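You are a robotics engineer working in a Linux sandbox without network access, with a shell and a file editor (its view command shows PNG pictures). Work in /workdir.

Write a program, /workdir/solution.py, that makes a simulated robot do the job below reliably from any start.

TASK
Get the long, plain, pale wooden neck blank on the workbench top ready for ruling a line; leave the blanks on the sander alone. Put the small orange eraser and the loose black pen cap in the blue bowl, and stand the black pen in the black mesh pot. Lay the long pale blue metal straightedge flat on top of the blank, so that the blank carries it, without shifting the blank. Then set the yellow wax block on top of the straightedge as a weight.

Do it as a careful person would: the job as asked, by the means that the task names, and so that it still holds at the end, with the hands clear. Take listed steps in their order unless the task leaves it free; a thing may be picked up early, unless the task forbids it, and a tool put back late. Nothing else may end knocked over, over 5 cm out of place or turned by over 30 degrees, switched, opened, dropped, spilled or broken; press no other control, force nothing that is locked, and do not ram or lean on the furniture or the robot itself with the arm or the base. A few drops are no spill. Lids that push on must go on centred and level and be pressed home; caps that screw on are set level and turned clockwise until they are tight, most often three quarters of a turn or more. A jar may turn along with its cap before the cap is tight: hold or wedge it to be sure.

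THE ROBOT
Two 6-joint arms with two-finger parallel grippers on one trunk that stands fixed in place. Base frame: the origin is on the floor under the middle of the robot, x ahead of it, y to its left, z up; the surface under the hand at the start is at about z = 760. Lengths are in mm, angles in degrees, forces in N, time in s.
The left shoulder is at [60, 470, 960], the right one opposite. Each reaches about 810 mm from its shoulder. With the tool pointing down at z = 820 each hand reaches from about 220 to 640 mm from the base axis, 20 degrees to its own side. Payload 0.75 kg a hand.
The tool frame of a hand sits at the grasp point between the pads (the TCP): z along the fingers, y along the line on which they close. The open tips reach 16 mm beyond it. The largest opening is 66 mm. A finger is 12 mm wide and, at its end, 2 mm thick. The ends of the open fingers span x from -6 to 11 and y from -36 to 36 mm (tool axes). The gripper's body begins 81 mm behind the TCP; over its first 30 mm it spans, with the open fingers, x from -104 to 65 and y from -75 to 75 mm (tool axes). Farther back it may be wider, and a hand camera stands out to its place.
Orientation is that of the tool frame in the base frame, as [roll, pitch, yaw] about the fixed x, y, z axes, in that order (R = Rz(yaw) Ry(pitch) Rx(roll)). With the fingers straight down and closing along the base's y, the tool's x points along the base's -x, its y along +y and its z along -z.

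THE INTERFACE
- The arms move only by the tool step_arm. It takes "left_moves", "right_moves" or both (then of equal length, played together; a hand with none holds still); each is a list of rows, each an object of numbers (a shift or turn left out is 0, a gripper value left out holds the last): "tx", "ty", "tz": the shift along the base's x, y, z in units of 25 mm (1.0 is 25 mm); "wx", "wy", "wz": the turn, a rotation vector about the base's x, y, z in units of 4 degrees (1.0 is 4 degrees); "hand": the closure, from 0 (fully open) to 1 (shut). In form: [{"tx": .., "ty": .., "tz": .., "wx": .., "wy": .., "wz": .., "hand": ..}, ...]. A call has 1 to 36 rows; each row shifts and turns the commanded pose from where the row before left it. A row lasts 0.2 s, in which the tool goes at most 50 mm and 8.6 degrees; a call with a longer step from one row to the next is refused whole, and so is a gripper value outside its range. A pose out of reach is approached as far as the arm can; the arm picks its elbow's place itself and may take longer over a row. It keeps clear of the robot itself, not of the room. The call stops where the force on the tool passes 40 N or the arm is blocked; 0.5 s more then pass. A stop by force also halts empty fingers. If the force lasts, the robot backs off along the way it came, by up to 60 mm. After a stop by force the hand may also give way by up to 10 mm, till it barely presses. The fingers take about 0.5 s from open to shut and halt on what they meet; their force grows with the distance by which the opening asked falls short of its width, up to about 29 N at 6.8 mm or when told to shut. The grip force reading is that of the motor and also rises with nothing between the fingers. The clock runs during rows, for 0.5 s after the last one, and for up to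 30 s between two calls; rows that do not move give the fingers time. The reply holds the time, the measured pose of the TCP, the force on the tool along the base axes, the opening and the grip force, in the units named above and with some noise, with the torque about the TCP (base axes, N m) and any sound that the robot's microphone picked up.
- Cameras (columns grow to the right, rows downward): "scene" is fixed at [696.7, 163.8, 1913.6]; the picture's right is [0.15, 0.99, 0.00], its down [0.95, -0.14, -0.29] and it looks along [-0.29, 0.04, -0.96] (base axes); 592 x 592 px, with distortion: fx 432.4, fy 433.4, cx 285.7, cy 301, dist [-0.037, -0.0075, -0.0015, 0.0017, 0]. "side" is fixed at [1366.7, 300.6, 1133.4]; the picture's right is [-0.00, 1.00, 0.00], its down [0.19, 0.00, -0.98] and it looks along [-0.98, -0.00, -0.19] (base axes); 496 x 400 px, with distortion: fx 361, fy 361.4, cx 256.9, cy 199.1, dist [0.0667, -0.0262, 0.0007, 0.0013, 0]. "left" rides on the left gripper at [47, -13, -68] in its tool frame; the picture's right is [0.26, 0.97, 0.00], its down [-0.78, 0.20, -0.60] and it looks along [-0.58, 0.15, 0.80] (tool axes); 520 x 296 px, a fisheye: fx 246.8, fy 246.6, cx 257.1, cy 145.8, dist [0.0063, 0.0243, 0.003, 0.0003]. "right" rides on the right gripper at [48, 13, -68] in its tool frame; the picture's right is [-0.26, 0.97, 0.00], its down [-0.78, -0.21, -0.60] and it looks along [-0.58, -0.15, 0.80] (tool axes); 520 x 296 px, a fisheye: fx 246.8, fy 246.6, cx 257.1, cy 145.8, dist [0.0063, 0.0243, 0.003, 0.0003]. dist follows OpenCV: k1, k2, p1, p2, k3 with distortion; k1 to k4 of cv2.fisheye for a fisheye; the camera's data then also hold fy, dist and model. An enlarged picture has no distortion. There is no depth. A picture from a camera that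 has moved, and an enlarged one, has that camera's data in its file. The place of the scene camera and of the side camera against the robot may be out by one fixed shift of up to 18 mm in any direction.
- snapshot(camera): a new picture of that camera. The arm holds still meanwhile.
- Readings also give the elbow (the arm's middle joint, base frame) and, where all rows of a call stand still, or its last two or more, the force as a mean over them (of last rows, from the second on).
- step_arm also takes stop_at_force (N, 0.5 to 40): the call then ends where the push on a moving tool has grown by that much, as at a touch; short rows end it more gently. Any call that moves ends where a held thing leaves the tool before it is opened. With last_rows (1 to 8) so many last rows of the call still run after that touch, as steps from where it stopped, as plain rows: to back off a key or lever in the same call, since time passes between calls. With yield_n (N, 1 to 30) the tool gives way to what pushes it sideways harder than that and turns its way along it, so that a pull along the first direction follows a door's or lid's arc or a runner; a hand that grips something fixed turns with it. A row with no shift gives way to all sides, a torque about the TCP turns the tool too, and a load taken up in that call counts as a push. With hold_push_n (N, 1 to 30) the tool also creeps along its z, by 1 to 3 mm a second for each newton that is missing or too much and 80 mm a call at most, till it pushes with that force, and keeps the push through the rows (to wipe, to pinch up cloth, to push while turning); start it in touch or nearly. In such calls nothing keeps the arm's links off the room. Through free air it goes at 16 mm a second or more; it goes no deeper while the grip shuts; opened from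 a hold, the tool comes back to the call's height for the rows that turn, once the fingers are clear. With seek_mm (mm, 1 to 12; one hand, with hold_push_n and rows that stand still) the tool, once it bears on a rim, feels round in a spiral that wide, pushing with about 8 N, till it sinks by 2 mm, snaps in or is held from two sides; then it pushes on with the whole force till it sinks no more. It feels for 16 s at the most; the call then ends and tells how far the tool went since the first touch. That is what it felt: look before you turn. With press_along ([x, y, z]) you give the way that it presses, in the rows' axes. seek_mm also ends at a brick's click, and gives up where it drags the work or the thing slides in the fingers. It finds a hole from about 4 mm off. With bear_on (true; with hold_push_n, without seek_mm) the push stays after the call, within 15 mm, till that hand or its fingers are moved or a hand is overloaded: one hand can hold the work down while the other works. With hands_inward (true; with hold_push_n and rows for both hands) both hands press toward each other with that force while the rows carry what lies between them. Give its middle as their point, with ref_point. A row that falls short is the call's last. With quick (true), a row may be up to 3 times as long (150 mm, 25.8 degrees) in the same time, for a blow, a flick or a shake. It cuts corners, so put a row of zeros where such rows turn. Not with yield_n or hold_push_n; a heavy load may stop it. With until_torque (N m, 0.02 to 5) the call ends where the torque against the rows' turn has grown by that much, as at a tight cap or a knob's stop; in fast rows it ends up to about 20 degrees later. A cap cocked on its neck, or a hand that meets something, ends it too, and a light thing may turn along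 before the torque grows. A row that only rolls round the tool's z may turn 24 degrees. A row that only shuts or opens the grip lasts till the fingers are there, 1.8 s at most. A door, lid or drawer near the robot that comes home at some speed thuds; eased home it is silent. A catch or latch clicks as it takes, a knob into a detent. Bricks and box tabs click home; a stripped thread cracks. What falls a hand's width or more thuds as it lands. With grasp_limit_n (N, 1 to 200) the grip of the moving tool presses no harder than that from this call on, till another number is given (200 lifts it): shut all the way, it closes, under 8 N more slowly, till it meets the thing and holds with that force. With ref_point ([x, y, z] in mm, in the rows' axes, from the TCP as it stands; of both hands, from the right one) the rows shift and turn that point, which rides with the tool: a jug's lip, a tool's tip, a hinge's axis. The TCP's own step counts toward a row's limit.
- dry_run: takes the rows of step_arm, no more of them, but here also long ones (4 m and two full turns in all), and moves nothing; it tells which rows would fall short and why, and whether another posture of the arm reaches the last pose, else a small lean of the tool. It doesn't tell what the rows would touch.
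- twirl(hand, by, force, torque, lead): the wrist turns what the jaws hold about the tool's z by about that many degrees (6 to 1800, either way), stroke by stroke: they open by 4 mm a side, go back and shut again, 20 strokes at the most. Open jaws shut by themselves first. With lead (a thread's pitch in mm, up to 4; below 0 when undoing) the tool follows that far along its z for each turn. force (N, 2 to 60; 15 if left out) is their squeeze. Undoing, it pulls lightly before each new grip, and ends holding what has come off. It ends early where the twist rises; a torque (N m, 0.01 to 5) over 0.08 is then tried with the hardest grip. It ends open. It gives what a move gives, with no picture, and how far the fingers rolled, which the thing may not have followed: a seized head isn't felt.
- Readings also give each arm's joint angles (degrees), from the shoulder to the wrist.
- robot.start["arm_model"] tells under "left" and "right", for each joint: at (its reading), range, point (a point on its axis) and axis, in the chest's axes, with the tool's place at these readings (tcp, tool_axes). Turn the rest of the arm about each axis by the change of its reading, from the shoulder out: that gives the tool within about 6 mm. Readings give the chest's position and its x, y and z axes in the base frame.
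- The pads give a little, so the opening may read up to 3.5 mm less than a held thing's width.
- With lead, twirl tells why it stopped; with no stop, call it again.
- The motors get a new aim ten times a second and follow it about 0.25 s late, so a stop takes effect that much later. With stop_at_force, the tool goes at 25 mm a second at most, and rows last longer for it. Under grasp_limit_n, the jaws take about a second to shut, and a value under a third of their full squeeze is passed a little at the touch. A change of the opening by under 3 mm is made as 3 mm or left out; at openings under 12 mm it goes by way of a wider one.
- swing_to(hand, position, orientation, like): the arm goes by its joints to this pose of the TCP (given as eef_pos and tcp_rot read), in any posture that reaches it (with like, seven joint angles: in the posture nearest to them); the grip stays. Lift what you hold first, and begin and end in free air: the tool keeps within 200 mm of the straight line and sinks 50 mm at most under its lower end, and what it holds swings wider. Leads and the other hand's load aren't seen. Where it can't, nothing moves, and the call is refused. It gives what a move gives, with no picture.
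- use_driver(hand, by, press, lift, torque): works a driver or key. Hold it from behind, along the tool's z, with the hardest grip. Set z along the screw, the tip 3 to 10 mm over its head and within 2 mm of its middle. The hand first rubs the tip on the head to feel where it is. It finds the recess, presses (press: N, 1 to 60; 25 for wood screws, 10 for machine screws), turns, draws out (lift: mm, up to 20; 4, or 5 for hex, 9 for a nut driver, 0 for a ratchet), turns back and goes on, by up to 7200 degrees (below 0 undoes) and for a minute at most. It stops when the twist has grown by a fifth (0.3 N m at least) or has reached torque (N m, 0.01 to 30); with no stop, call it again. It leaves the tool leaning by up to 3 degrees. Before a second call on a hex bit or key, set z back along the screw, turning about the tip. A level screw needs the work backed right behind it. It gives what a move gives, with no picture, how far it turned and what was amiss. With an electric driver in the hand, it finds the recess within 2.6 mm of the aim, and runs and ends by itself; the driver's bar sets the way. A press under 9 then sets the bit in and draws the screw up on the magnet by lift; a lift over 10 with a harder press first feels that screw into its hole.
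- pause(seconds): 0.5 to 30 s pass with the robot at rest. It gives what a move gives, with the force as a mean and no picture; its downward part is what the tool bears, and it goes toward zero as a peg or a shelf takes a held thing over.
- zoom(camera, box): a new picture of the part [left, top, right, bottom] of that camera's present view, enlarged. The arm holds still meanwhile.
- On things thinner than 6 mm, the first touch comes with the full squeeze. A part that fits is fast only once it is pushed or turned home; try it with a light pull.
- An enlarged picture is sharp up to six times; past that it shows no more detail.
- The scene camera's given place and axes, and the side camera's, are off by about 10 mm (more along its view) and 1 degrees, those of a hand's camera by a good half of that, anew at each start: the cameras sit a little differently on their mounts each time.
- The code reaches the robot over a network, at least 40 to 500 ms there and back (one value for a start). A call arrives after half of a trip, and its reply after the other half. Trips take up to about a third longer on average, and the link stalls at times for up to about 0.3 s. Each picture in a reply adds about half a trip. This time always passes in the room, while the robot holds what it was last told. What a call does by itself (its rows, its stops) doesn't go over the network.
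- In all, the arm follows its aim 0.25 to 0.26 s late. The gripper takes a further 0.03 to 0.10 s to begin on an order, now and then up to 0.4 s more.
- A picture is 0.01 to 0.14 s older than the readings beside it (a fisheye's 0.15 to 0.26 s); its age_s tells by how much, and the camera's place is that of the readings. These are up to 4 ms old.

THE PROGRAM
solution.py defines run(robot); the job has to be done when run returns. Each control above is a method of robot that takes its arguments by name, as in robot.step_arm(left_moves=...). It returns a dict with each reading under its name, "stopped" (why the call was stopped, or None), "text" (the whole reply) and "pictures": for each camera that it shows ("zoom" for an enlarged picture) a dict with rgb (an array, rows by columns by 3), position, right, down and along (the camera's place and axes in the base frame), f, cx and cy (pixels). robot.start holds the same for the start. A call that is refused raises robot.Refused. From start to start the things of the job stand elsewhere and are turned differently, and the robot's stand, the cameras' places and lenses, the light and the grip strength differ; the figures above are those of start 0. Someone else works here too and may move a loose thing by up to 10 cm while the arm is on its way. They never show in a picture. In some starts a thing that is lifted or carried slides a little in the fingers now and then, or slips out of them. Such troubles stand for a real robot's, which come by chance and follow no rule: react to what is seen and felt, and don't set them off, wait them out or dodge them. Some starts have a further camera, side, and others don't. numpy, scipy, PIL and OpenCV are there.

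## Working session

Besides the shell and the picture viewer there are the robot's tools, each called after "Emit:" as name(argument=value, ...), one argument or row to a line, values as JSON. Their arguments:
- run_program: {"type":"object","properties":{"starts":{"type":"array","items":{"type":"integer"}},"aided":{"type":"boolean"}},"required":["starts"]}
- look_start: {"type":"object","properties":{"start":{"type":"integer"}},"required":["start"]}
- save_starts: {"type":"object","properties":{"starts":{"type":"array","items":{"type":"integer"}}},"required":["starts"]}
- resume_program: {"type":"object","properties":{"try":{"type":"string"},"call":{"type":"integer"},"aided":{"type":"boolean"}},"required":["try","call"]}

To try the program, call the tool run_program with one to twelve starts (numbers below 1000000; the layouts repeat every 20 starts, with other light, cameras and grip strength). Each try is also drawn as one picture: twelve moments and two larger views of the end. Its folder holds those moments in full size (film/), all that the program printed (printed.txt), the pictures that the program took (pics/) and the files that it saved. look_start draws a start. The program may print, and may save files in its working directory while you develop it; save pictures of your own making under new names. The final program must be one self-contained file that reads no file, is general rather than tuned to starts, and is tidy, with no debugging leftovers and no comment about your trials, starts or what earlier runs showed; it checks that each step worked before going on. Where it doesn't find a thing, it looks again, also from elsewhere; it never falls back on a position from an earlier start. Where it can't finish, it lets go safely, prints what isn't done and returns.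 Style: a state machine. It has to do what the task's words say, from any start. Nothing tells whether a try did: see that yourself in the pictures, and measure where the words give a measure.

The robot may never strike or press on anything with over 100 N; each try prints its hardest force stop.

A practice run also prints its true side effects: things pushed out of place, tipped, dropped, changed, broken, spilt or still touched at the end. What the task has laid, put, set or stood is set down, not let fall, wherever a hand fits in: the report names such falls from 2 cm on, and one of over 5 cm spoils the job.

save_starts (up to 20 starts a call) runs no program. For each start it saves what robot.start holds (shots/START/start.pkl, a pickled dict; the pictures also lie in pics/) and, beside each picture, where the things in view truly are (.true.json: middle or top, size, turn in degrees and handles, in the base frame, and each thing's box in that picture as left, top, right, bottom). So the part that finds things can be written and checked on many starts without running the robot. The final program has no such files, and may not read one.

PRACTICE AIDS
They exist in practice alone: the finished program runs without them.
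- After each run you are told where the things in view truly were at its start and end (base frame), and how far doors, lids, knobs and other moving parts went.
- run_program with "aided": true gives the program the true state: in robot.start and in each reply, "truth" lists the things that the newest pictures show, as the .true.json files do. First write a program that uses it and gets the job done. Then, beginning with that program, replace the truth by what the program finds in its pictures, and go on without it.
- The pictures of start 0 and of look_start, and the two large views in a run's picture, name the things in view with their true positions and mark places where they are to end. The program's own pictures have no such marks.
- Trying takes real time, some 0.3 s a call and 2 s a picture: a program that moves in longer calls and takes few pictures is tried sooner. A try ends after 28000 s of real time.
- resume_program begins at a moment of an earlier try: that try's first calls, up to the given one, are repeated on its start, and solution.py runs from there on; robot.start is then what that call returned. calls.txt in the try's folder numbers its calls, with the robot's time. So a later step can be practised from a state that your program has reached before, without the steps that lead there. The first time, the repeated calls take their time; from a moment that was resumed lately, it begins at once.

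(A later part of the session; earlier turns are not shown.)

View /workdir/view/a.png

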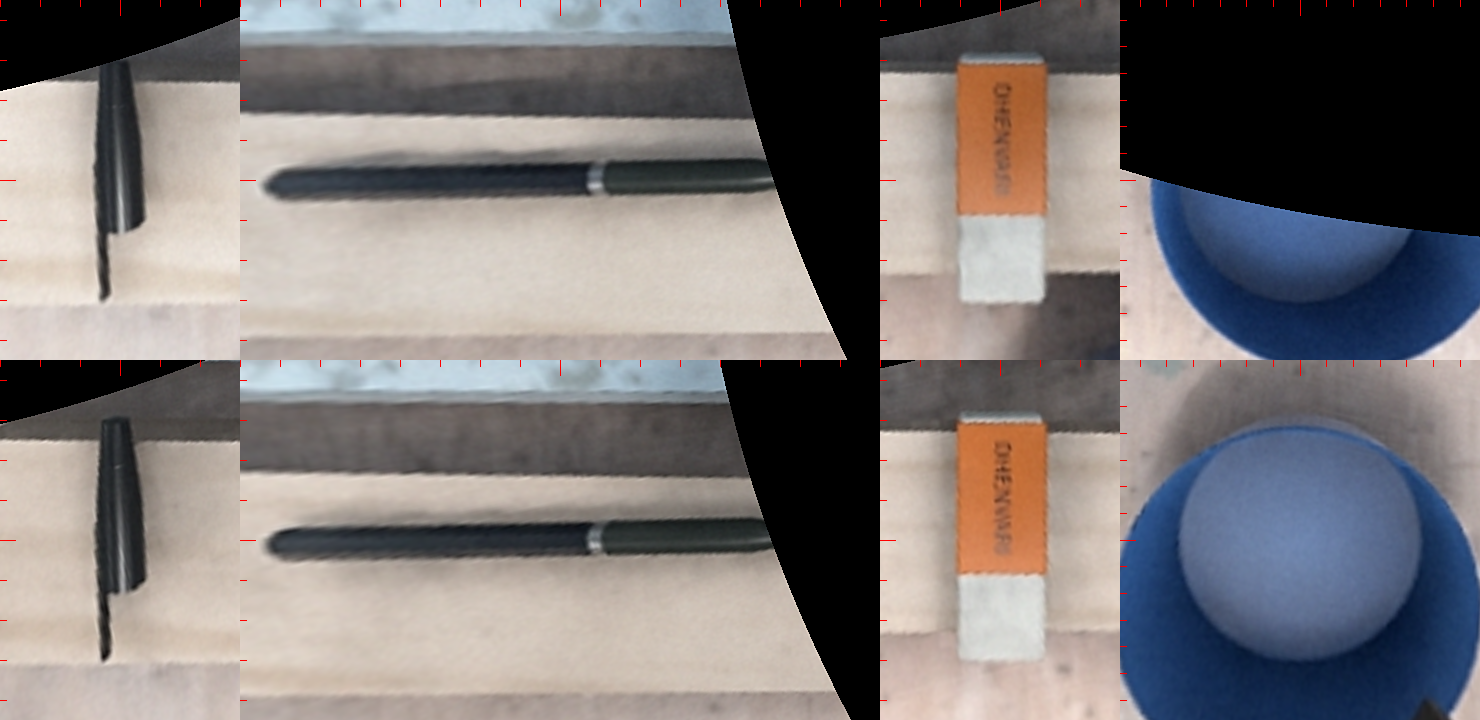

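```bash
cd /workdir; ls; ls dev runs shots | head -120; cat dev/camlib.py dev/kin.py dev/v2.py
```

```text
dev
pics
runs
shots
solution.py
start0
view
dev:
camlib.py
explore_head.py
gt.py
gt_003_start0.pkl
gt_003_start1.pkl
gt_003_start3.pkl
gt_004_start13.pkl
gt_004_start2.pkl
gt_004_start5.pkl
gt_004_start6.pkl
kin.py
o1.txt
o3.txt
v1.py
v2.py

runs:
002_start0
003_start0
003_start1
003_start3
004_start13
004_start2
004_start5
004_start6

shots:
0
1
10
100
101
102
103
104
105
106
107
108
109
11
110
111
112
113
114
115
116
117
118
119
12
120
121
122
123
124
125
126
127
128
129
13
130
131
132
133
134
135
136
137
138
139
14
15
16
17
18
19
2
3
4
5
6
7
8
9
import numpy as np, cv2, json, pickle
from scipy.spatial.transform import Rotation as Rot
from scipy.optimize import least_squares
np.set_printoptions(precision=2,suppress=True,linewidth=200)
class Cam:
    def __init__(s,p):
        s.pos=np.array(p['position'],float)
        R=np.array([p['right'],p['down'],p['along']],float).T
        u,_,vt=np.linalg.svd(R); s.R=u@vt
        s.fx=p['f']; s.fy=p.get('fy',p['f']); s.cx=p['cx']; s.cy=p['cy']
        s.dist=np.array(p.get('dist',[0]*5),float); s.model=p.get('model','radial'); s.rgb=p.get('rgb')
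    def copy(s):
        c=Cam.__new__(Cam); c.__dict__.update(s.__dict__); return c
    def moved(s,x):
        c=s.copy(); c.pos=s.pos+x[:3]; c.R=Rot.from_rotvec(np.radians(x[3:6])).as_matrix()@s.R; return c
    def proj(s,P):
        q=(np.asarray(P,float)-s.pos)@s.R
        if s.model=='fisheye':
            r=np.hypot(q[...,0],q[...,1]); th=np.arctan2(r,q[...,2]); k=s.dist; t2=th*th
            td=th*(1+t2*(k[0]+t2*(k[1]+t2*(k[2]+t2*k[3]))))
            sc=td/np.maximum(r,1e-9); x=q[...,0]*sc; y=q[...,1]*sc
        else:
            a=q[...,0]/q[...,2]; b=q[...,1]/q[...,2]; k=s.dist; r2=a*a+b*b
            g=1+r2*(k[0]+r2*(k[1]+r2*k[4]))
            x=a*g+2*k[2]*a*b+k[3]*(r2+2*a*a); y=b*g+k[2]*(r2+2*b*b)+2*k[3]*a*b
        return np.stack([x*s.fx+s.cx,y*s.fy+s.cy],-1)
    def ray(s,uv):
        uv=np.asarray(uv,float); x=(uv[...,0]-s.cx)/s.fx; y=(uv[...,1]-s.cy)/s.fy; k=s.dist
        if s.model=='fisheye':
            td=np.hypot(x,y); th=td.copy()
            for _ in range(20):
                t2=th*th; th=td/(1+t2*(k[0]+t2*(k[1]+t2*(k[2]+t2*k[3]))))
            sc=np.sin(th)/np.maximum(td,1e-9); d=np.stack([x*sc,y*sc,np.cos(th)],-1)
        else:
            a,b=x.copy(),y.copy()
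            for _ in range(10):
                r2=a*a+b*b; g=1+r2*(k[0]+r2*(k[1]+r2*k[4]))
                a,b=(x-2*k[2]*a*b-k[3]*(r2+2*a*a))/g,(y-k[2]*(r2+2*b*b)-2*k[3]*a*b)/g
            d=np.stack([a,b,np.ones_like(a)],-1); d/=np.linalg.norm(d,axis=-1,keepdims=True)
        return d@s.R.T
    def hit(s,uv,z):
        d=s.ray(uv); t=(z-s.pos[2])/d[...,2]; return s.pos+d*t[...,None]
def box_corners(t):
    c=np.array(t['centre']); s=np.array(t['size'])/2; R=Rot.from_euler('z',t['yaw'],degrees=True).as_matrix()
    g=np.array([[a,b,d] for a in(-1,1) for b in(-1,1) for d in(-1,1)])*s
    return c+g@R.T
def fit_boxes(cam,things,shape,names=('eraser','wax block','parts bowl','pen pot','long neck blank','straightedge','shaped neck','rough neck blank'),verbose=False):
    T=[t for t in things if t['name'] in names and t.get('tilt',0)==0 and 'box' in t]
    H,W=shape[:2]
    def res(x):
        c=cam.moved(x); out=[]
        for t in T:
            uv=c.proj(box_corners(t)); b=np.r_[uv.min(0),uv.max(0)]; B=np.array(t['box'],float)
            ok=np.array([B[0]>0,B[1]>0,B[2]<W-1,B[3]<H-1])
            out.append((b-B)*ok)
        return np.concatenate(out+[x[:3]/100,x[3:]/20])
    r=least_squares(res,np.zeros(6),loss='soft_l1')
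    if verbose:
        for t,e in zip(T,r.fun[:-6].reshape(-1,4)): print('   ',t['name'],t['box'],e)
    return r.x,np.median(np.abs(r.fun[:-6]))
from camlib import *
def fk(arm,q,chest=np.array([0,0,960.])):
    R=np.eye(3); t=np.zeros(3); axes=[];pts=[]
    for a,p,q0,qi in zip(arm['axis'],arm['point'],arm['at'],q):
        a=np.array(a,float); p=np.array(p,float)
        axes.append(R@a); pts.append(R@p+t+chest)
        if not a.any(): continue
        Rj=Rot.from_rotvec(a/np.linalg.norm(a)*np.radians(qi-q0)).as_matrix()
        t=t+R@(p-Rj@p); R=R@Rj
    return R@np.array(arm['tcp'])+t+chest, R@np.array(arm['tool_axes']).T, np.array(axes), np.array(pts)
if __name__=='__main__':
  import sys
  for d in sys.argv[1:]:
    G=pickle.load(open(f'gt_{d}.pkl','rb')); arm=G['arm']['left']; V=G['views']
    A=[];Y=[];E=[]
    for v in V:
        q=v['mv']['left_joint angles']; p,R,ax,pt=fk(arm,q); c=v['cam'].pos
        E.append(p-v['mv']['left_eef_pos'])
        J=np.array([np.r_[np.radians(1)*np.cross(ax[j],c-pt[j]),ax[j]] for j in (0,1,3,4,5,6)]).T
        M=np.zeros((6,6)); M[:3,:3]=R; M[3:,3:]=R
        # gravity moment arms
        ms=[(pt[1]+pt[3])/2,(pt[3]+pt[5])/2,(pt[5]+p)/2]
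        tq=lambda j,k: sum(np.cross(m-pt[j],[0,0,-1])@ax[j] for m in ms[k:])/300
        Gv=np.stack([J[:,1]*tq(1,0),J[:,2]*tq(3,1),J[:,3]*tq(4,2),J[:,4]*tq(5,2)],1)
        f=np.array(v['mv']['left_force']); tau=np.array(v['mv']['left_wrist_torque'])
        Fr=np.stack([J[:,k]*(ax[j]@(np.cross((p-pt[j])/1000,f)+tau)) for k,j in enumerate((0,1,3,4,5,6))],1)
        A.append(np.hstack([J,M,Gv,Fr,np.eye(6)])); Y.append(v['x'])
    A=np.array(A);Y=np.array(Y); W=np.array([1,1,1,3,3,3.])
    print(d,'fk err',np.abs(E).max(0))
    for name,I in (('offs+mount',list(range(12))),('+grav',list(range(16))),('+grav+force',list(range(22))),('+grav+base',list(range(16))+list(range(22,28)))):
        a=(A[:,:,I]*W[:,None]).reshape(-1,len(I)); y=(Y*W).ravel()
        x=np.linalg.solve(a.T@a+np.eye(len(I))*0.02,a.T@y); r=Y-A[:,:,I]@x
        print(' ',name,'rms',np.sqrt((r**2).mean(0)),'\n     offs',x[:6],'mount',x[6:12],'rest',x[12:])
def ik(arm,p,R,q0):
    q=np.array(q0,float); I=[0,1,3,4,5,6]
    for _ in range(30):
        pp,RR,ax,pt=fk(arm,q); e=np.r_[p-pp,200*Rot.from_matrix(R@RR.T).as_rotvec()]
        J=np.array([np.r_[np.cross(ax[j],pp-pt[j]),200*ax[j]] for j in I]).T
        q[I]+=np.degrees(np.linalg.solve(J.T@J+np.eye(6),J.T@e))
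    return q
from camlib import *
def ortho(cam,z,x0,x1,y0,y1,res):
    xs=np.arange(x0,x1,res); ys=np.arange(y0,y1,res)
    X,Y=np.meshgrid(xs,ys,indexing='ij'); P=np.stack([X,Y,np.full_like(X,z)],-1)
    uv=cam.proj(P).astype(np.float32)
    H,W=cam.rgb.shape[:2]
    ok=(uv[...,0]>0)&(uv[...,0]<W-1)&(uv[...,1]>0)&(uv[...,1]<H-1)&(((P-cam.pos)@cam.R[:,2])>0)
    im=cv2.remap(cam.rgb,uv[...,0],uv[...,1],cv2.INTER_CUBIC); im[~ok]=0
    return im,ok
if __name__=='__main__':
  out=[]
  for st in (0,1,3):
    L=pickle.load(open(f'../runs/003_start{st}/log.pkl','rb'))
    Z=[Cam(r['pictures']['zoom']) for t,r in L if t=='zoomscene'][:3]
    M=None
    for c in Z:
        im,ok=ortho(c,782.,250,750,-200,960,0.75)
        if M is None: M=im
        else: M[ok]=im[ok]
    out.append(M)
  cv2.imwrite('../view/a.png',np.vstack(out)[...,::-1])
```

```bash
cd /workdir; cat dev/gt.py; cat dev/explore_head.py; cat solution.py | tail -60
```

```text
# development only: true camera poses from truth + pictures
from camlib import *
from v2 import ortho
from scipy.ndimage import map_coordinates, gaussian_filter
def T(things,n): return next((t for t in things if t['name']==n),None)
def model_edges(things):
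    """points with outward normals on top edges"""
    P=[];N=[]
    b=T(things,'long neck blank'); s=T(things,'straightedge')
    bx,by=b['centre'][:2]; sx,sy=s['centre'][:2]
    for t in np.linspace(-500,500,60):
        P.append([sx-22,sy+t,782]); N.append([-1,0,0])
    for t in np.linspace(-405,405,60):
        w=(59+(45-59)*(t+411)/822)/2
        P.append([bx-w,by+t,782]); N.append([-1,0,0])
    for t in np.linspace(-18,18,10):
        P.append([sx+t,sy-510,782]); N.append([0,-1,0]); P.append([sx+t,sy+510,782]); N.append([0,1,0])
        P.append([bx+t,by-411,782]); N.append([0,-1,0]); P.append([bx+t,by+411,782]); N.append([0,1,0])
    w=T(things,'parts bowl')
    for a in np.linspace(0,2*np.pi,40,endpoint=False):
        n=np.array([np.cos(a),np.sin(a),0]); P.append(np.array([*w['centre'][:2],810])+n*55); N.append(n)
    return np.array(P,float),np.array(N,float)
def fit_scene(base,zooms,things):
    x,_=fit_boxes(base,things,base.rgb.shape,names=('eraser','wax block','long neck blank','straightedge'))
    # re-fit with a tight prior
    def r0(x):
        c=base.moved(x); out=[]
        for n in ('eraser','wax block','long neck blank','straightedge','parts bowl'):
            t=T(things,n)
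            if t is None: continue
            uv=c.proj(box_corners(t)); b=np.r_[uv.min(0),uv.max(0)]; B=np.array(t['box'],float)
            if n=='parts bowl': out.append((b[:2]+b[2:]-B[:2]-B[2:])/2)
            else: out.append((b-B)*((B>0)&(B<591)))
        return np.concatenate(out+[x[:3]/15,x[3:]/1])
    x=least_squares(r0,np.zeros(6),loss='soft_l1').x
    P,N=model_edges(things)
    for rad in (6,3,2,1.5):
        obs=[]
        for z in zooms:
            c=z.moved(x); ts=np.arange(-rad,rad+.01,0.2)
            uv=c.proj(P[:,None]+N[:,None]*ts[None,:,None])
            ok=(uv.min((1,2))>2)&(uv.max((1,2))<589)
            im=gaussian_filter(z.rgb.astype(float),(0.7,0.7,0))
            v=np.stack([map_coordinates(im[...,k],[uv[...,1],uv[...,0]],order=1) for k in range(3)],-1)
            g=np.linalg.norm(np.gradient(v,axis=1),axis=-1)
            for i in np.where(ok)[0]:
                j=g[i].argmax()
                if 0<j<len(ts)-1 and g[i,j]>1.5:
                    w=np.maximum(g[i]-0.6*g[i,j],0); tt=(w*ts).sum()/w.sum()
                    obs.append((z,i,c.proj(P[i]+N[i]*tt)))
        def res(x):
            out=[]
            for z in zooms:
                o=[q for q in obs if q[0] is z]
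                if not o: continue
                I=[q[1] for q in o]; uv=np.array([q[2] for q in o]); c=z.moved(x)
                d=c.ray(uv); h=c.pos+d*((P[I,2]-c.pos[2])/d[:,2])[:,None]
                out.append(((h-P[I])*N[I]).sum(1))
            return np.concatenate(out+[x[:3]/15*.3,x[3:]/1*.3])
        r=least_squares(res,x,loss='cauchy',f_scale=0.4); x=r.x
    return x,np.median(np.abs(r.fun))
def height_map(things,X,Y,campos):
    H=np.full(X.shape,np.nan); b=T(things,'long neck blank'); s=T(things,'straightedge')
    bx,by=b['centre'][:2]; sx,sy=s['centre'][:2]
    H[(X>bx+45)&(Y>by-480)&(Y<by+600)]=760
    H[(np.abs(X-sx)<22)&(np.abs(Y-sy)<510)]=782
    return H
def band(im,ok,s1=1.0,s2=5.0):
    g=np.log(im.astype(np.float32).mean(-1)+20); m=ok.astype(np.float32)
    f=lambda s: cv2.GaussianBlur(g*m,(0,0),s)/np.maximum(cv2.GaussianBlur(m,(0,0),s),1e-3)
    return (f(s1)-f(s2))*m
def finger_mask(rgb):
    g=cv2.GaussianBlur(rgb.max(-1),(0,0),1); m=(g<70).astype(np.uint8)
    return cv2.dilate(m,np.ones((5,5),np.uint8))>0
class Map:
    def __init__(s,zooms,things,res=1.0):
        s.res=res; s.box=(250,760,-200,960); s.layers={}
        xs=np.arange(s.box[0],s.box[1],res); ys=np.arange(s.box[2],s.box[3],res); X,Y=np.meshgrid(xs,ys,indexing='ij'); s.X,s.Y=X,Y
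        b=T(things,'long neck blank'); st=T(things,'straightedge'); bx,by=b['centre'][:2]; sx,sy=st['centre'][:2]
        for z in (760.,782.):
            M=np.zeros(X.shape+(3,),np.uint8); OK=np.zeros(X.shape,bool)
            for c in zooms:
                im,ok=ortho(c,z,*s.box,res); ok=cv2.erode(ok.astype(np.uint8),np.ones((3,3)))>0; M[ok]=im[ok]; OK|=ok
            if z==760:
                OK&=(X>bx+40)&(Y>by-480)&(X>bx+(Y-by-411)*0.5)
                for n,r in (('parts bowl',75),('pen pot',85),('wax block',55)):
                    t=T(things,n); OK&=np.hypot(X-t['centre'][0],Y-t['centre'][1])>r
                OK&=np.hypot(X-bx-329,Y-by+112)>75
            else: OK&=((np.abs(X-sx)<20)&(np.abs(Y-sy)<508))|((np.abs(X-bx)<21)&(Y>by-100)&(Y<by+408))
            s.layers[z]=(band(M,OK),OK)
    def match(s,cam,rad,half=16):
        fm=finger_mask(cam.rgb); out=[]
        for z,(B,OK) in s.layers.items():
            P=np.stack([s.X,s.Y,np.full_like(s.X,z)],-1); uv=cam.proj(P).astype(np.float32); H,W=fm.shape
            d=P-cam.pos; dist=np.linalg.norm(d,axis=-1)
            ok=(uv[...,0]>1)&(uv[...,0]<W-2)&(uv[...,1]>1)&(uv[...,1]<H-2)&(dist**2/(cam.pos[2]-z)/cam.fx<3.5)
            ok&=cv2.remap(fm.astype(np.uint8),uv[...,0],uv[...,1],cv2.INTER_NEAREST)==0
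            im=cv2.remap(cam.rgb,uv[...,0],uv[...,1],cv2.INTER_CUBIC)
            if rad<=6: ok&=cv2.dilate(OK.astype(np.uint8),np.ones((3,3)))>0
            A=band(im,ok)
            both=cv2.boxFilter((ok&OK).astype(np.float32),-1,(2*half+1,)*2)
            for i in range(half+rad,B.shape[0]-half-rad,half*3//4):
                for j in range(half+rad,B.shape[1]-half-rad,half):
                    if both[i,j]<0.85: continue
                    sc=cv2.matchTemplate(A[i-half-rad:i+half+rad+1,j-half-rad:j+half+rad+1],B[i-half:i+half+1,j-half:j+half+1],cv2.TM_CCOEFF_NORMED)
                    a,b=np.unravel_index(sc.argmax(),sc.shape)
                    if sc[a,b]<0.5 or min(a,b)==0 or max(a,b)==2*rad: continue
                    da=(sc[a-1,b]-sc[a+1,b])/(2*(sc[a-1,b]+sc[a+1,b]-2*sc[a,b])); db=(sc[a,b-1]-sc[a,b+1])/(2*(sc[a,b-1]+sc[a,b+1]-2*sc[a,b]))
                    Q=P[i,j]+np.array([a+da-rad,b+db-rad,0])*s.res
                    out.append(np.r_[P[i,j],cam.proj(Q),sc[a,b]])
        return np.array(out).reshape(-1,6)
    def locate(s,cam,x0):
        x=np.array(x0,float); rng=np.random.default_rng(0)
        for it,rad in enumerate((25,12,5,3)):
            m=s.match(cam.moved(x),rad)
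            if len(m)<8: return None,0,0
            f=lambda x,m: (cam.moved(x).proj(m[:,:3])-m[:,3:5])
            if it<2:
                J=np.stack([(f(x+e*1e-2,m)-f(x,m))/1e-2 for e in np.eye(6)],-1); r=f(x,m); best=(-1,None)
                for _ in range(600):
                    I=rng.choice(len(m),3,replace=False); A=J[I].reshape(-1,6); dx=-np.linalg.solve(A.T@A+np.diag([.005]*3+[.05]*3),A.T@r[I].ravel())
                    n=(np.linalg.norm(r+J@dx,axis=1)<2.5).sum()
                    if n>best[0]: best=(n,dx)
                x=x+best[1]
            x=least_squares(lambda x:np.r_[f(x,m).ravel(),x[:3]/50,x[3:]/20],x,loss='cauchy',f_scale=0.6).x
            e=np.linalg.norm(f(x,m),axis=1)
        s.last=m[e<1.2]
        return x,(e<1.2).sum(),len(m)
if __name__=='__main__':
    import sys
    for d in sys.argv[1:]:
        L=pickle.load(open(f'../runs/{d}/log.pkl','rb'))
        r=next(r for t,r in L if t=='scene'); base=Cam(r['pictures']['scene']); things=json.load(open(f'../shots/{d.split("start")[1]}/pics/000_scene.true.json'))['things']
        Z=[Cam(r['pictures']['zoom']) for t,r in L if t=='zoomscene'][:3]
        xs,e=fit_scene(base,Z,things); print(d,'scene',xs,e)
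        M=Map([z.moved(xs) for z in Z],things); res=[]; x0=np.zeros(6)
        for k,(t,r) in enumerate(L):
            if t=='move': mv=r
            if t=='left':
                cam=Cam(r['pictures']['left']); x,n,m=M.locate(cam,x0*0)
                if x is None or n<0.5*m: 
                    x2,n2,m2=M.locate(cam,x0)
                    if n2>n: x,n,m=x2,n2,m2
                if x is not None and n>0.5*m: x0=x
                print(np.round(mv['left_eef_pos']),np.round(mv['left_tcp_rot']),x,n,m)
                if x is not None: res.append(dict(mv={k:v for k,v in mv.items() if k!='truth'},cam=cam,x=x,n=n,m=m,pts=M.last))
        pickle.dump(dict(scene=xs,views=res,arm=L[0][1]['arm_model']),open(f'gt_{d}.pkl','wb'))
import numpy as np, pickle, time
from scipy.spatial.transform import Rotation as Rot
LOG=[]
R0=np.diag([-1.,1,-1])
def keep(tag,r):
    LOG.append((tag,r))
    if r.get('stopped'): print('##',tag,r['stopped'])
    return r
def rows(d,w=(0,0,0),step=35,turn=8,hand=None,rest=0):
    d=np.array(d,float); w=np.array(w,float)
    n=int(max(1,np.ceil(np.linalg.norm(d)/step),np.ceil(np.linalg.norm(w)/turn)))
    row=dict(tx=d[0]/25/n,ty=d[1]/25/n,tz=d[2]/25/n,wx=w[0]/4/n,wy=w[1]/4/n,wz=w[2]/4/n)
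    if hand is not None: row['hand']=hand
    return [dict(row) for _ in range(n)]+[{'tx':0.0} for _ in range(rest)]
def proj(p,P):
    q=np.array([p['right'],p['down'],p['along']])@(np.array(P)-p['position']); return q[:2]/q[2]*p['f']+[p['cx'],p['cy']]
def pose(yaw,lean=0,az=0):
    ax=np.array([np.sin(np.radians(az)),-np.cos(np.radians(az)),0])
    return Rot.from_rotvec(ax*np.radians(lean)).as_matrix()@Rot.from_euler('z',yaw,degrees=True).as_matrix()@R0
def run(robot):
    s=keep('start',robot.start)
    st={'p':np.array(s['left_eef_pos']),'R':Rot.from_euler('xyz',s['left_tcp_rot'],degrees=True).as_matrix()}
    def go(p,R,hand=None,rest=3,step=35,**kw):
        w=np.degrees(Rot.from_matrix(R@st['R'].T).as_rotvec())
        r=robot.step_arm(left_moves=rows(np.array(p)-st['p'],w,hand=hand,rest=rest,step=step),**kw)
        st['p']=np.array(p,float); st['R']=R
        r['cmd']=(st['p'],R)
        return keep('move',r)
    def zoom(cam,P,half):
        p=s['pictures'][cam]; u,v=proj(p,P); h=half*p['f']/np.linalg.norm(np.array(P)-p['position'])
        H,W=p['rgb'].shape[:2]
        u=np.clip(u,h,W-h); v=np.clip(v,h,H-h)
        return keep('zoom'+cam,robot.zoom(camera=cam,box=[int(u-h),int(v-h),int(u+h),int(v+h)]))
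    try:
        body(robot,s,go,zoom)
    finally:
        pickle.dump(LOG,open('log.pkl','wb'))
import numpy as np, pickle, time
from scipy.spatial.transform import Rotation as Rot
LOG=[]
R0=np.diag([-1.,1,-1])
def keep(tag,r):
    LOG.append((tag,r))
    if r.get('stopped'): print('##',tag,r['stopped'])
    return r
def rows(d,w=(0,0,0),step=35,turn=8,hand=None,rest=0):
    d=np.array(d,float); w=np.array(w,float)
    n=int(max(1,np.ceil(np.linalg.norm(d)/step),np.ceil(np.linalg.norm(w)/turn)))
    row=dict(tx=d[0]/25/n,ty=d[1]/25/n,tz=d[2]/25/n,wx=w[0]/4/n,wy=w[1]/4/n,wz=w[2]/4/n)
    if hand is not None: row['hand']=hand
    return [dict(row) for _ in range(n)]+[{'tx':0.0} for _ in range(rest)]
def proj(p,P):
    q=np.array([p['right'],p['down'],p['along']])@(np.array(P)-p['position']); return q[:2]/q[2]*p['f']+[p['cx'],p['cy']]
def pose(yaw,lean=0,az=0):
    ax=np.array([np.sin(np.radians(az)),-np.cos(np.radians(az)),0])
    return Rot.from_rotvec(ax*np.radians(lean)).as_matrix()@Rot.from_euler('z',yaw,degrees=True).as_matrix()@R0
def run(robot):
    s=keep('start',robot.start)
    st={'p':np.array(s['left_eef_pos']),'R':Rot.from_euler('xyz',s['left_tcp_rot'],degrees=True).as_matrix()}
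    def go(p,R,hand=None,rest=3,step=35,**kw):
        w=np.degrees(Rot.from_matrix(R@st['R'].T).as_rotvec())
        r=robot.step_arm(left_moves=rows(np.array(p)-st['p'],w,hand=hand,rest=rest,step=step),**kw)
        st['p']=np.array(p,float); st['R']=R
        r['cmd']=(st['p'],R)
        return keep('move',r)
    def zoom(cam,P,half):
        p=s['pictures'][cam]; u,v=proj(p,P); h=half*p['f']/np.linalg.norm(np.array(P)-p['position'])
        H,W=p['rgb'].shape[:2]
        u=np.clip(u,h,W-h); v=np.clip(v,h,H-h)
        return keep('zoom'+cam,robot.zoom(camera=cam,box=[int(u-h),int(v-h),int(u+h),int(v+h)]))
    try:
        body(robot,s,go,zoom)
    finally:
        pickle.dump(LOG,open('log.pkl','wb'))
def body(robot,s,go,zoom):
    T={t['name']:t for t in s['truth']}
    bx,by=T['long neck blank']['centre'][:2]
    if s['right_eef_pos'][1]>-200: keep('right away',robot.step_arm(right_moves=rows([-160,-60,100])))
    go([200,250,1150],pose(-45)); go([100,200,1150],pose(-70))
    keep('scene',robot.snapshot(camera='scene'))
    for y in (-300,30,380): zoom('scene',[bx+90,by+y,760],260)
    go([300,300,1100],pose(0))
    for p,R in [([bx+20,by,1000],pose(0)),([bx,by+70,900],pose(-90)),([bx+30,by+100,900],pose(60)),([bx+60,by-200,920],pose(-30,25,-50))]:
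        go(p,R); keep('left',robot.snapshot(camera='left'))
    go([bx+130,by+250,860],pose(0))
    for h in (0,0.35,0.7,0):
        go([bx+130,by+250,860],pose(0),hand=h,rest=4); keep('left',robot.snapshot(camera='left'))
        keep('zoomleft',robot.zoom(camera='left',box=[140,10,380,250]))
    zoom('side',[bx+130,by+250,880],60)
```

View /workdir/start0/pics/000_scene.png

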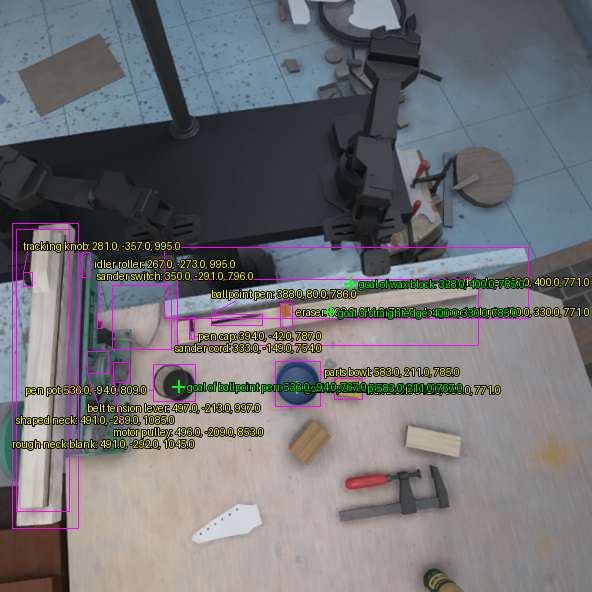

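```bash
cd /workdir/dev; cat > t1.py <<'E'
from camlib import *
L=pickle.load(open('../runs/004_start2/log.pkl','rb'))
print(L[0][1].keys()); print(L[0][1]['arm_model']['left'])
print([t for t,r in L])
ims=[r['pictures']['left']['rgb'] for t,r in L if t=='left']
z=[r['pictures']['zoom']['rgb'] for t,r in L if t=='zoomleft']
A=np.vstack([np.hstack(ims[0:2]),np.hstack(ims[2:4]),np.hstack([ims[4],ims[6]]),np.hstack([z[0],z[2]])])
cv2.imwrite('../view/a.png',A[...,::-1])
print(json.load(open('../shots/2/pics/000_scene.true.json'))['things'][:12])
E
python3 t1.py
```

```text
dict_keys(['stopped', 'text', 'time', 'left_eef_pos', 'left_tcp_rot', 'left_force', 'left_wrist_torque', 'left_finger_gap', 'left_grasp_force', 'left_joint angles', 'left_elbow', 'right_eef_pos', 'right_tcp_rot', 'right_force', 'right_wrist_torque', 'right_finger_gap', 'right_grasp_force', 'right_joint angles', 'right_elbow', 'chest position', 'chest axes', 'truth', 'pictures', 'arm_model'])
{'at': [26.06, -17.05, 0.0, 102.67, 0.05, 94.8, 25.94], 'range': [[-175.0, 175.0], [-104.0, 70.0], [0.0, 0.0], [2.0, 178.0], [-175.0, 175.0], [-105.0, 126.0], [-175.0, 175.0]], 'point': [[60.0, 470.0, -48.0], [60.0, 470.0, 0.0], [60.0, 470.0, 0.0], [32.1, 483.6, 304.3], [211.3, 396.0, 319.5], [300.8, 352.2, 327.2], [300.1, 352.5, 222.4]], 'axis': [[0.0, 0.0, -1.0], [0.4393, 0.8984, 0.0], [0.0, 0.0, 0.0], [0.4393, 0.8984, 0.0], [-0.8957, 0.438, -0.0763], [0.4393, 0.8983, -0.0009], [0.0071, -0.0024, 1.0]], 'slides': [False, False, False, False, False, False, False], 'tcp': [299.5, 352.7, 127.4], 'tool_axes': [[-1.0, 0.0013, 0.0063], [0.0013, 1.0, 0.0024], [-0.0063, 0.0024, -1.0]]}
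['start', 'move', 'move', 'scene', 'zoomscene', 'zoomscene', 'zoomscene', 'move', 'move', 'left', 'move', 'left', 'move', 'left', 'move', 'left', 'move', 'move', 'left', 'zoomleft', 'move', 'left', 'zoomleft', 'move', 'left', 'zoomleft', 'move', 'left', 'zoomleft', 'zoomside']
[{'name': 'eraser', 'centre': [348.0, 261.0, 788.0], 'size': [62.0, 22.0, 12.0], 'yaw': 0.0, 'tilt': 0, 'foot_top_z': [782.0, 794.0], 'box': [217, 323, 233, 350]}, {'name': 'parts bowl', 'centre': [518.0, 227.0, 785.0], 'size': [110.0, 107.0, 50.0], 'yaw': 69.0, 'tilt': 0, 'foot_top_z': [760.0, 810.0], 'box': [161, 375, 210, 424]}, {'name': 'pen cap', 'centre': [344.0, 8.0, 787.0], 'size': [13.0, 12.0, 62.0], 'yaw': -87.0, 'tilt': 91, 'foot_top_z': [779.0, 796.0], 'box': [121, 292, 133, 316]}, {'name': 'ballpoint pen', 'centre': [338.0, 130.0, 786.0], 'size': [9.0, 9.0, 140.0], 'yaw': 1.0, 'tilt': 90, 'foot_top_z': [780.0, 792.0], 'box': [148, 308, 203, 325]}, {'name': 'pen pot', 'centre': [523.0, 66.0, 809.0], 'size': [80.0, 80.0, 98.0], 'yaw': 162.0, 'tilt': 0, 'foot_top_z': [760.0, 858.0], 'box': [95, 359, 143, 401]}, {'name': 'straightedge', 'centre': [278.0, 450.0, 771.0], 'size': [1020.0, 44.0, 22.0], 'yaw': -90.0, 'tilt': 0, 'foot_top_z': [760.0, 782.0], 'box': [110, 265, 519, 405]}, {'name': 'long neck blank', 'centre': [350.0, 380.0, 771.0], 'size': [822.0, 59.0, 22.0], 'yaw': -90.0, 'tilt': 0, 'foot_top_z': [760.0, 782.0], 'box': [108, 292, 443, 414]}, {'name': 'wax block', 'centre': [471.0, 359.0, 771.0], 'size': [70.0, 45.0, 22.0], 'yaw': -46.0, 'tilt': 0, 'foot_top_z': [760.0, 782.0], 'box': [231, 384, 265, 414]}, {'name': 'disc table', 'centre': [582.0, -380.0, 976.0], 'moves': 'turns', 'axis': [1.0, -0.06, 0.0], 'pivot': [585.0, -332.0, 981.0], 'now': 0.0, 'shut_open': [0.0, 45.0]},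 {'name': 'rough neck blank', 'centre': [441.0, -242.0, 1045.0], 'size': [600.0, 66.0, 34.0], 'yaw': -4.0, 'tilt': 0, 'foot_top_z': [1028.0, 1062.0], 'box': [-24, 144, 48, 288]}, {'name': 'shaped neck', 'centre': [441.0, -239.0, 1085.0], 'size': [540.0, 58.0, 46.0], 'yaw': -4.0, 'tilt': 0, 'foot_top_z': [1062.0, 1108.0], 'box': [-24, 148, 34, 263]}, {'name': 'sanding disc', 'centre': [590.0, -257.0, 995.0], 'moves': 'turns', 'axis': [-0.06, -1.0, 0.0], 'pivot': [595.0, -184.0, 995.0], 'now': -0.0, 'shut_open': [0.0, 360.0], 'box': [-24, 350, -14, 377]}]
```

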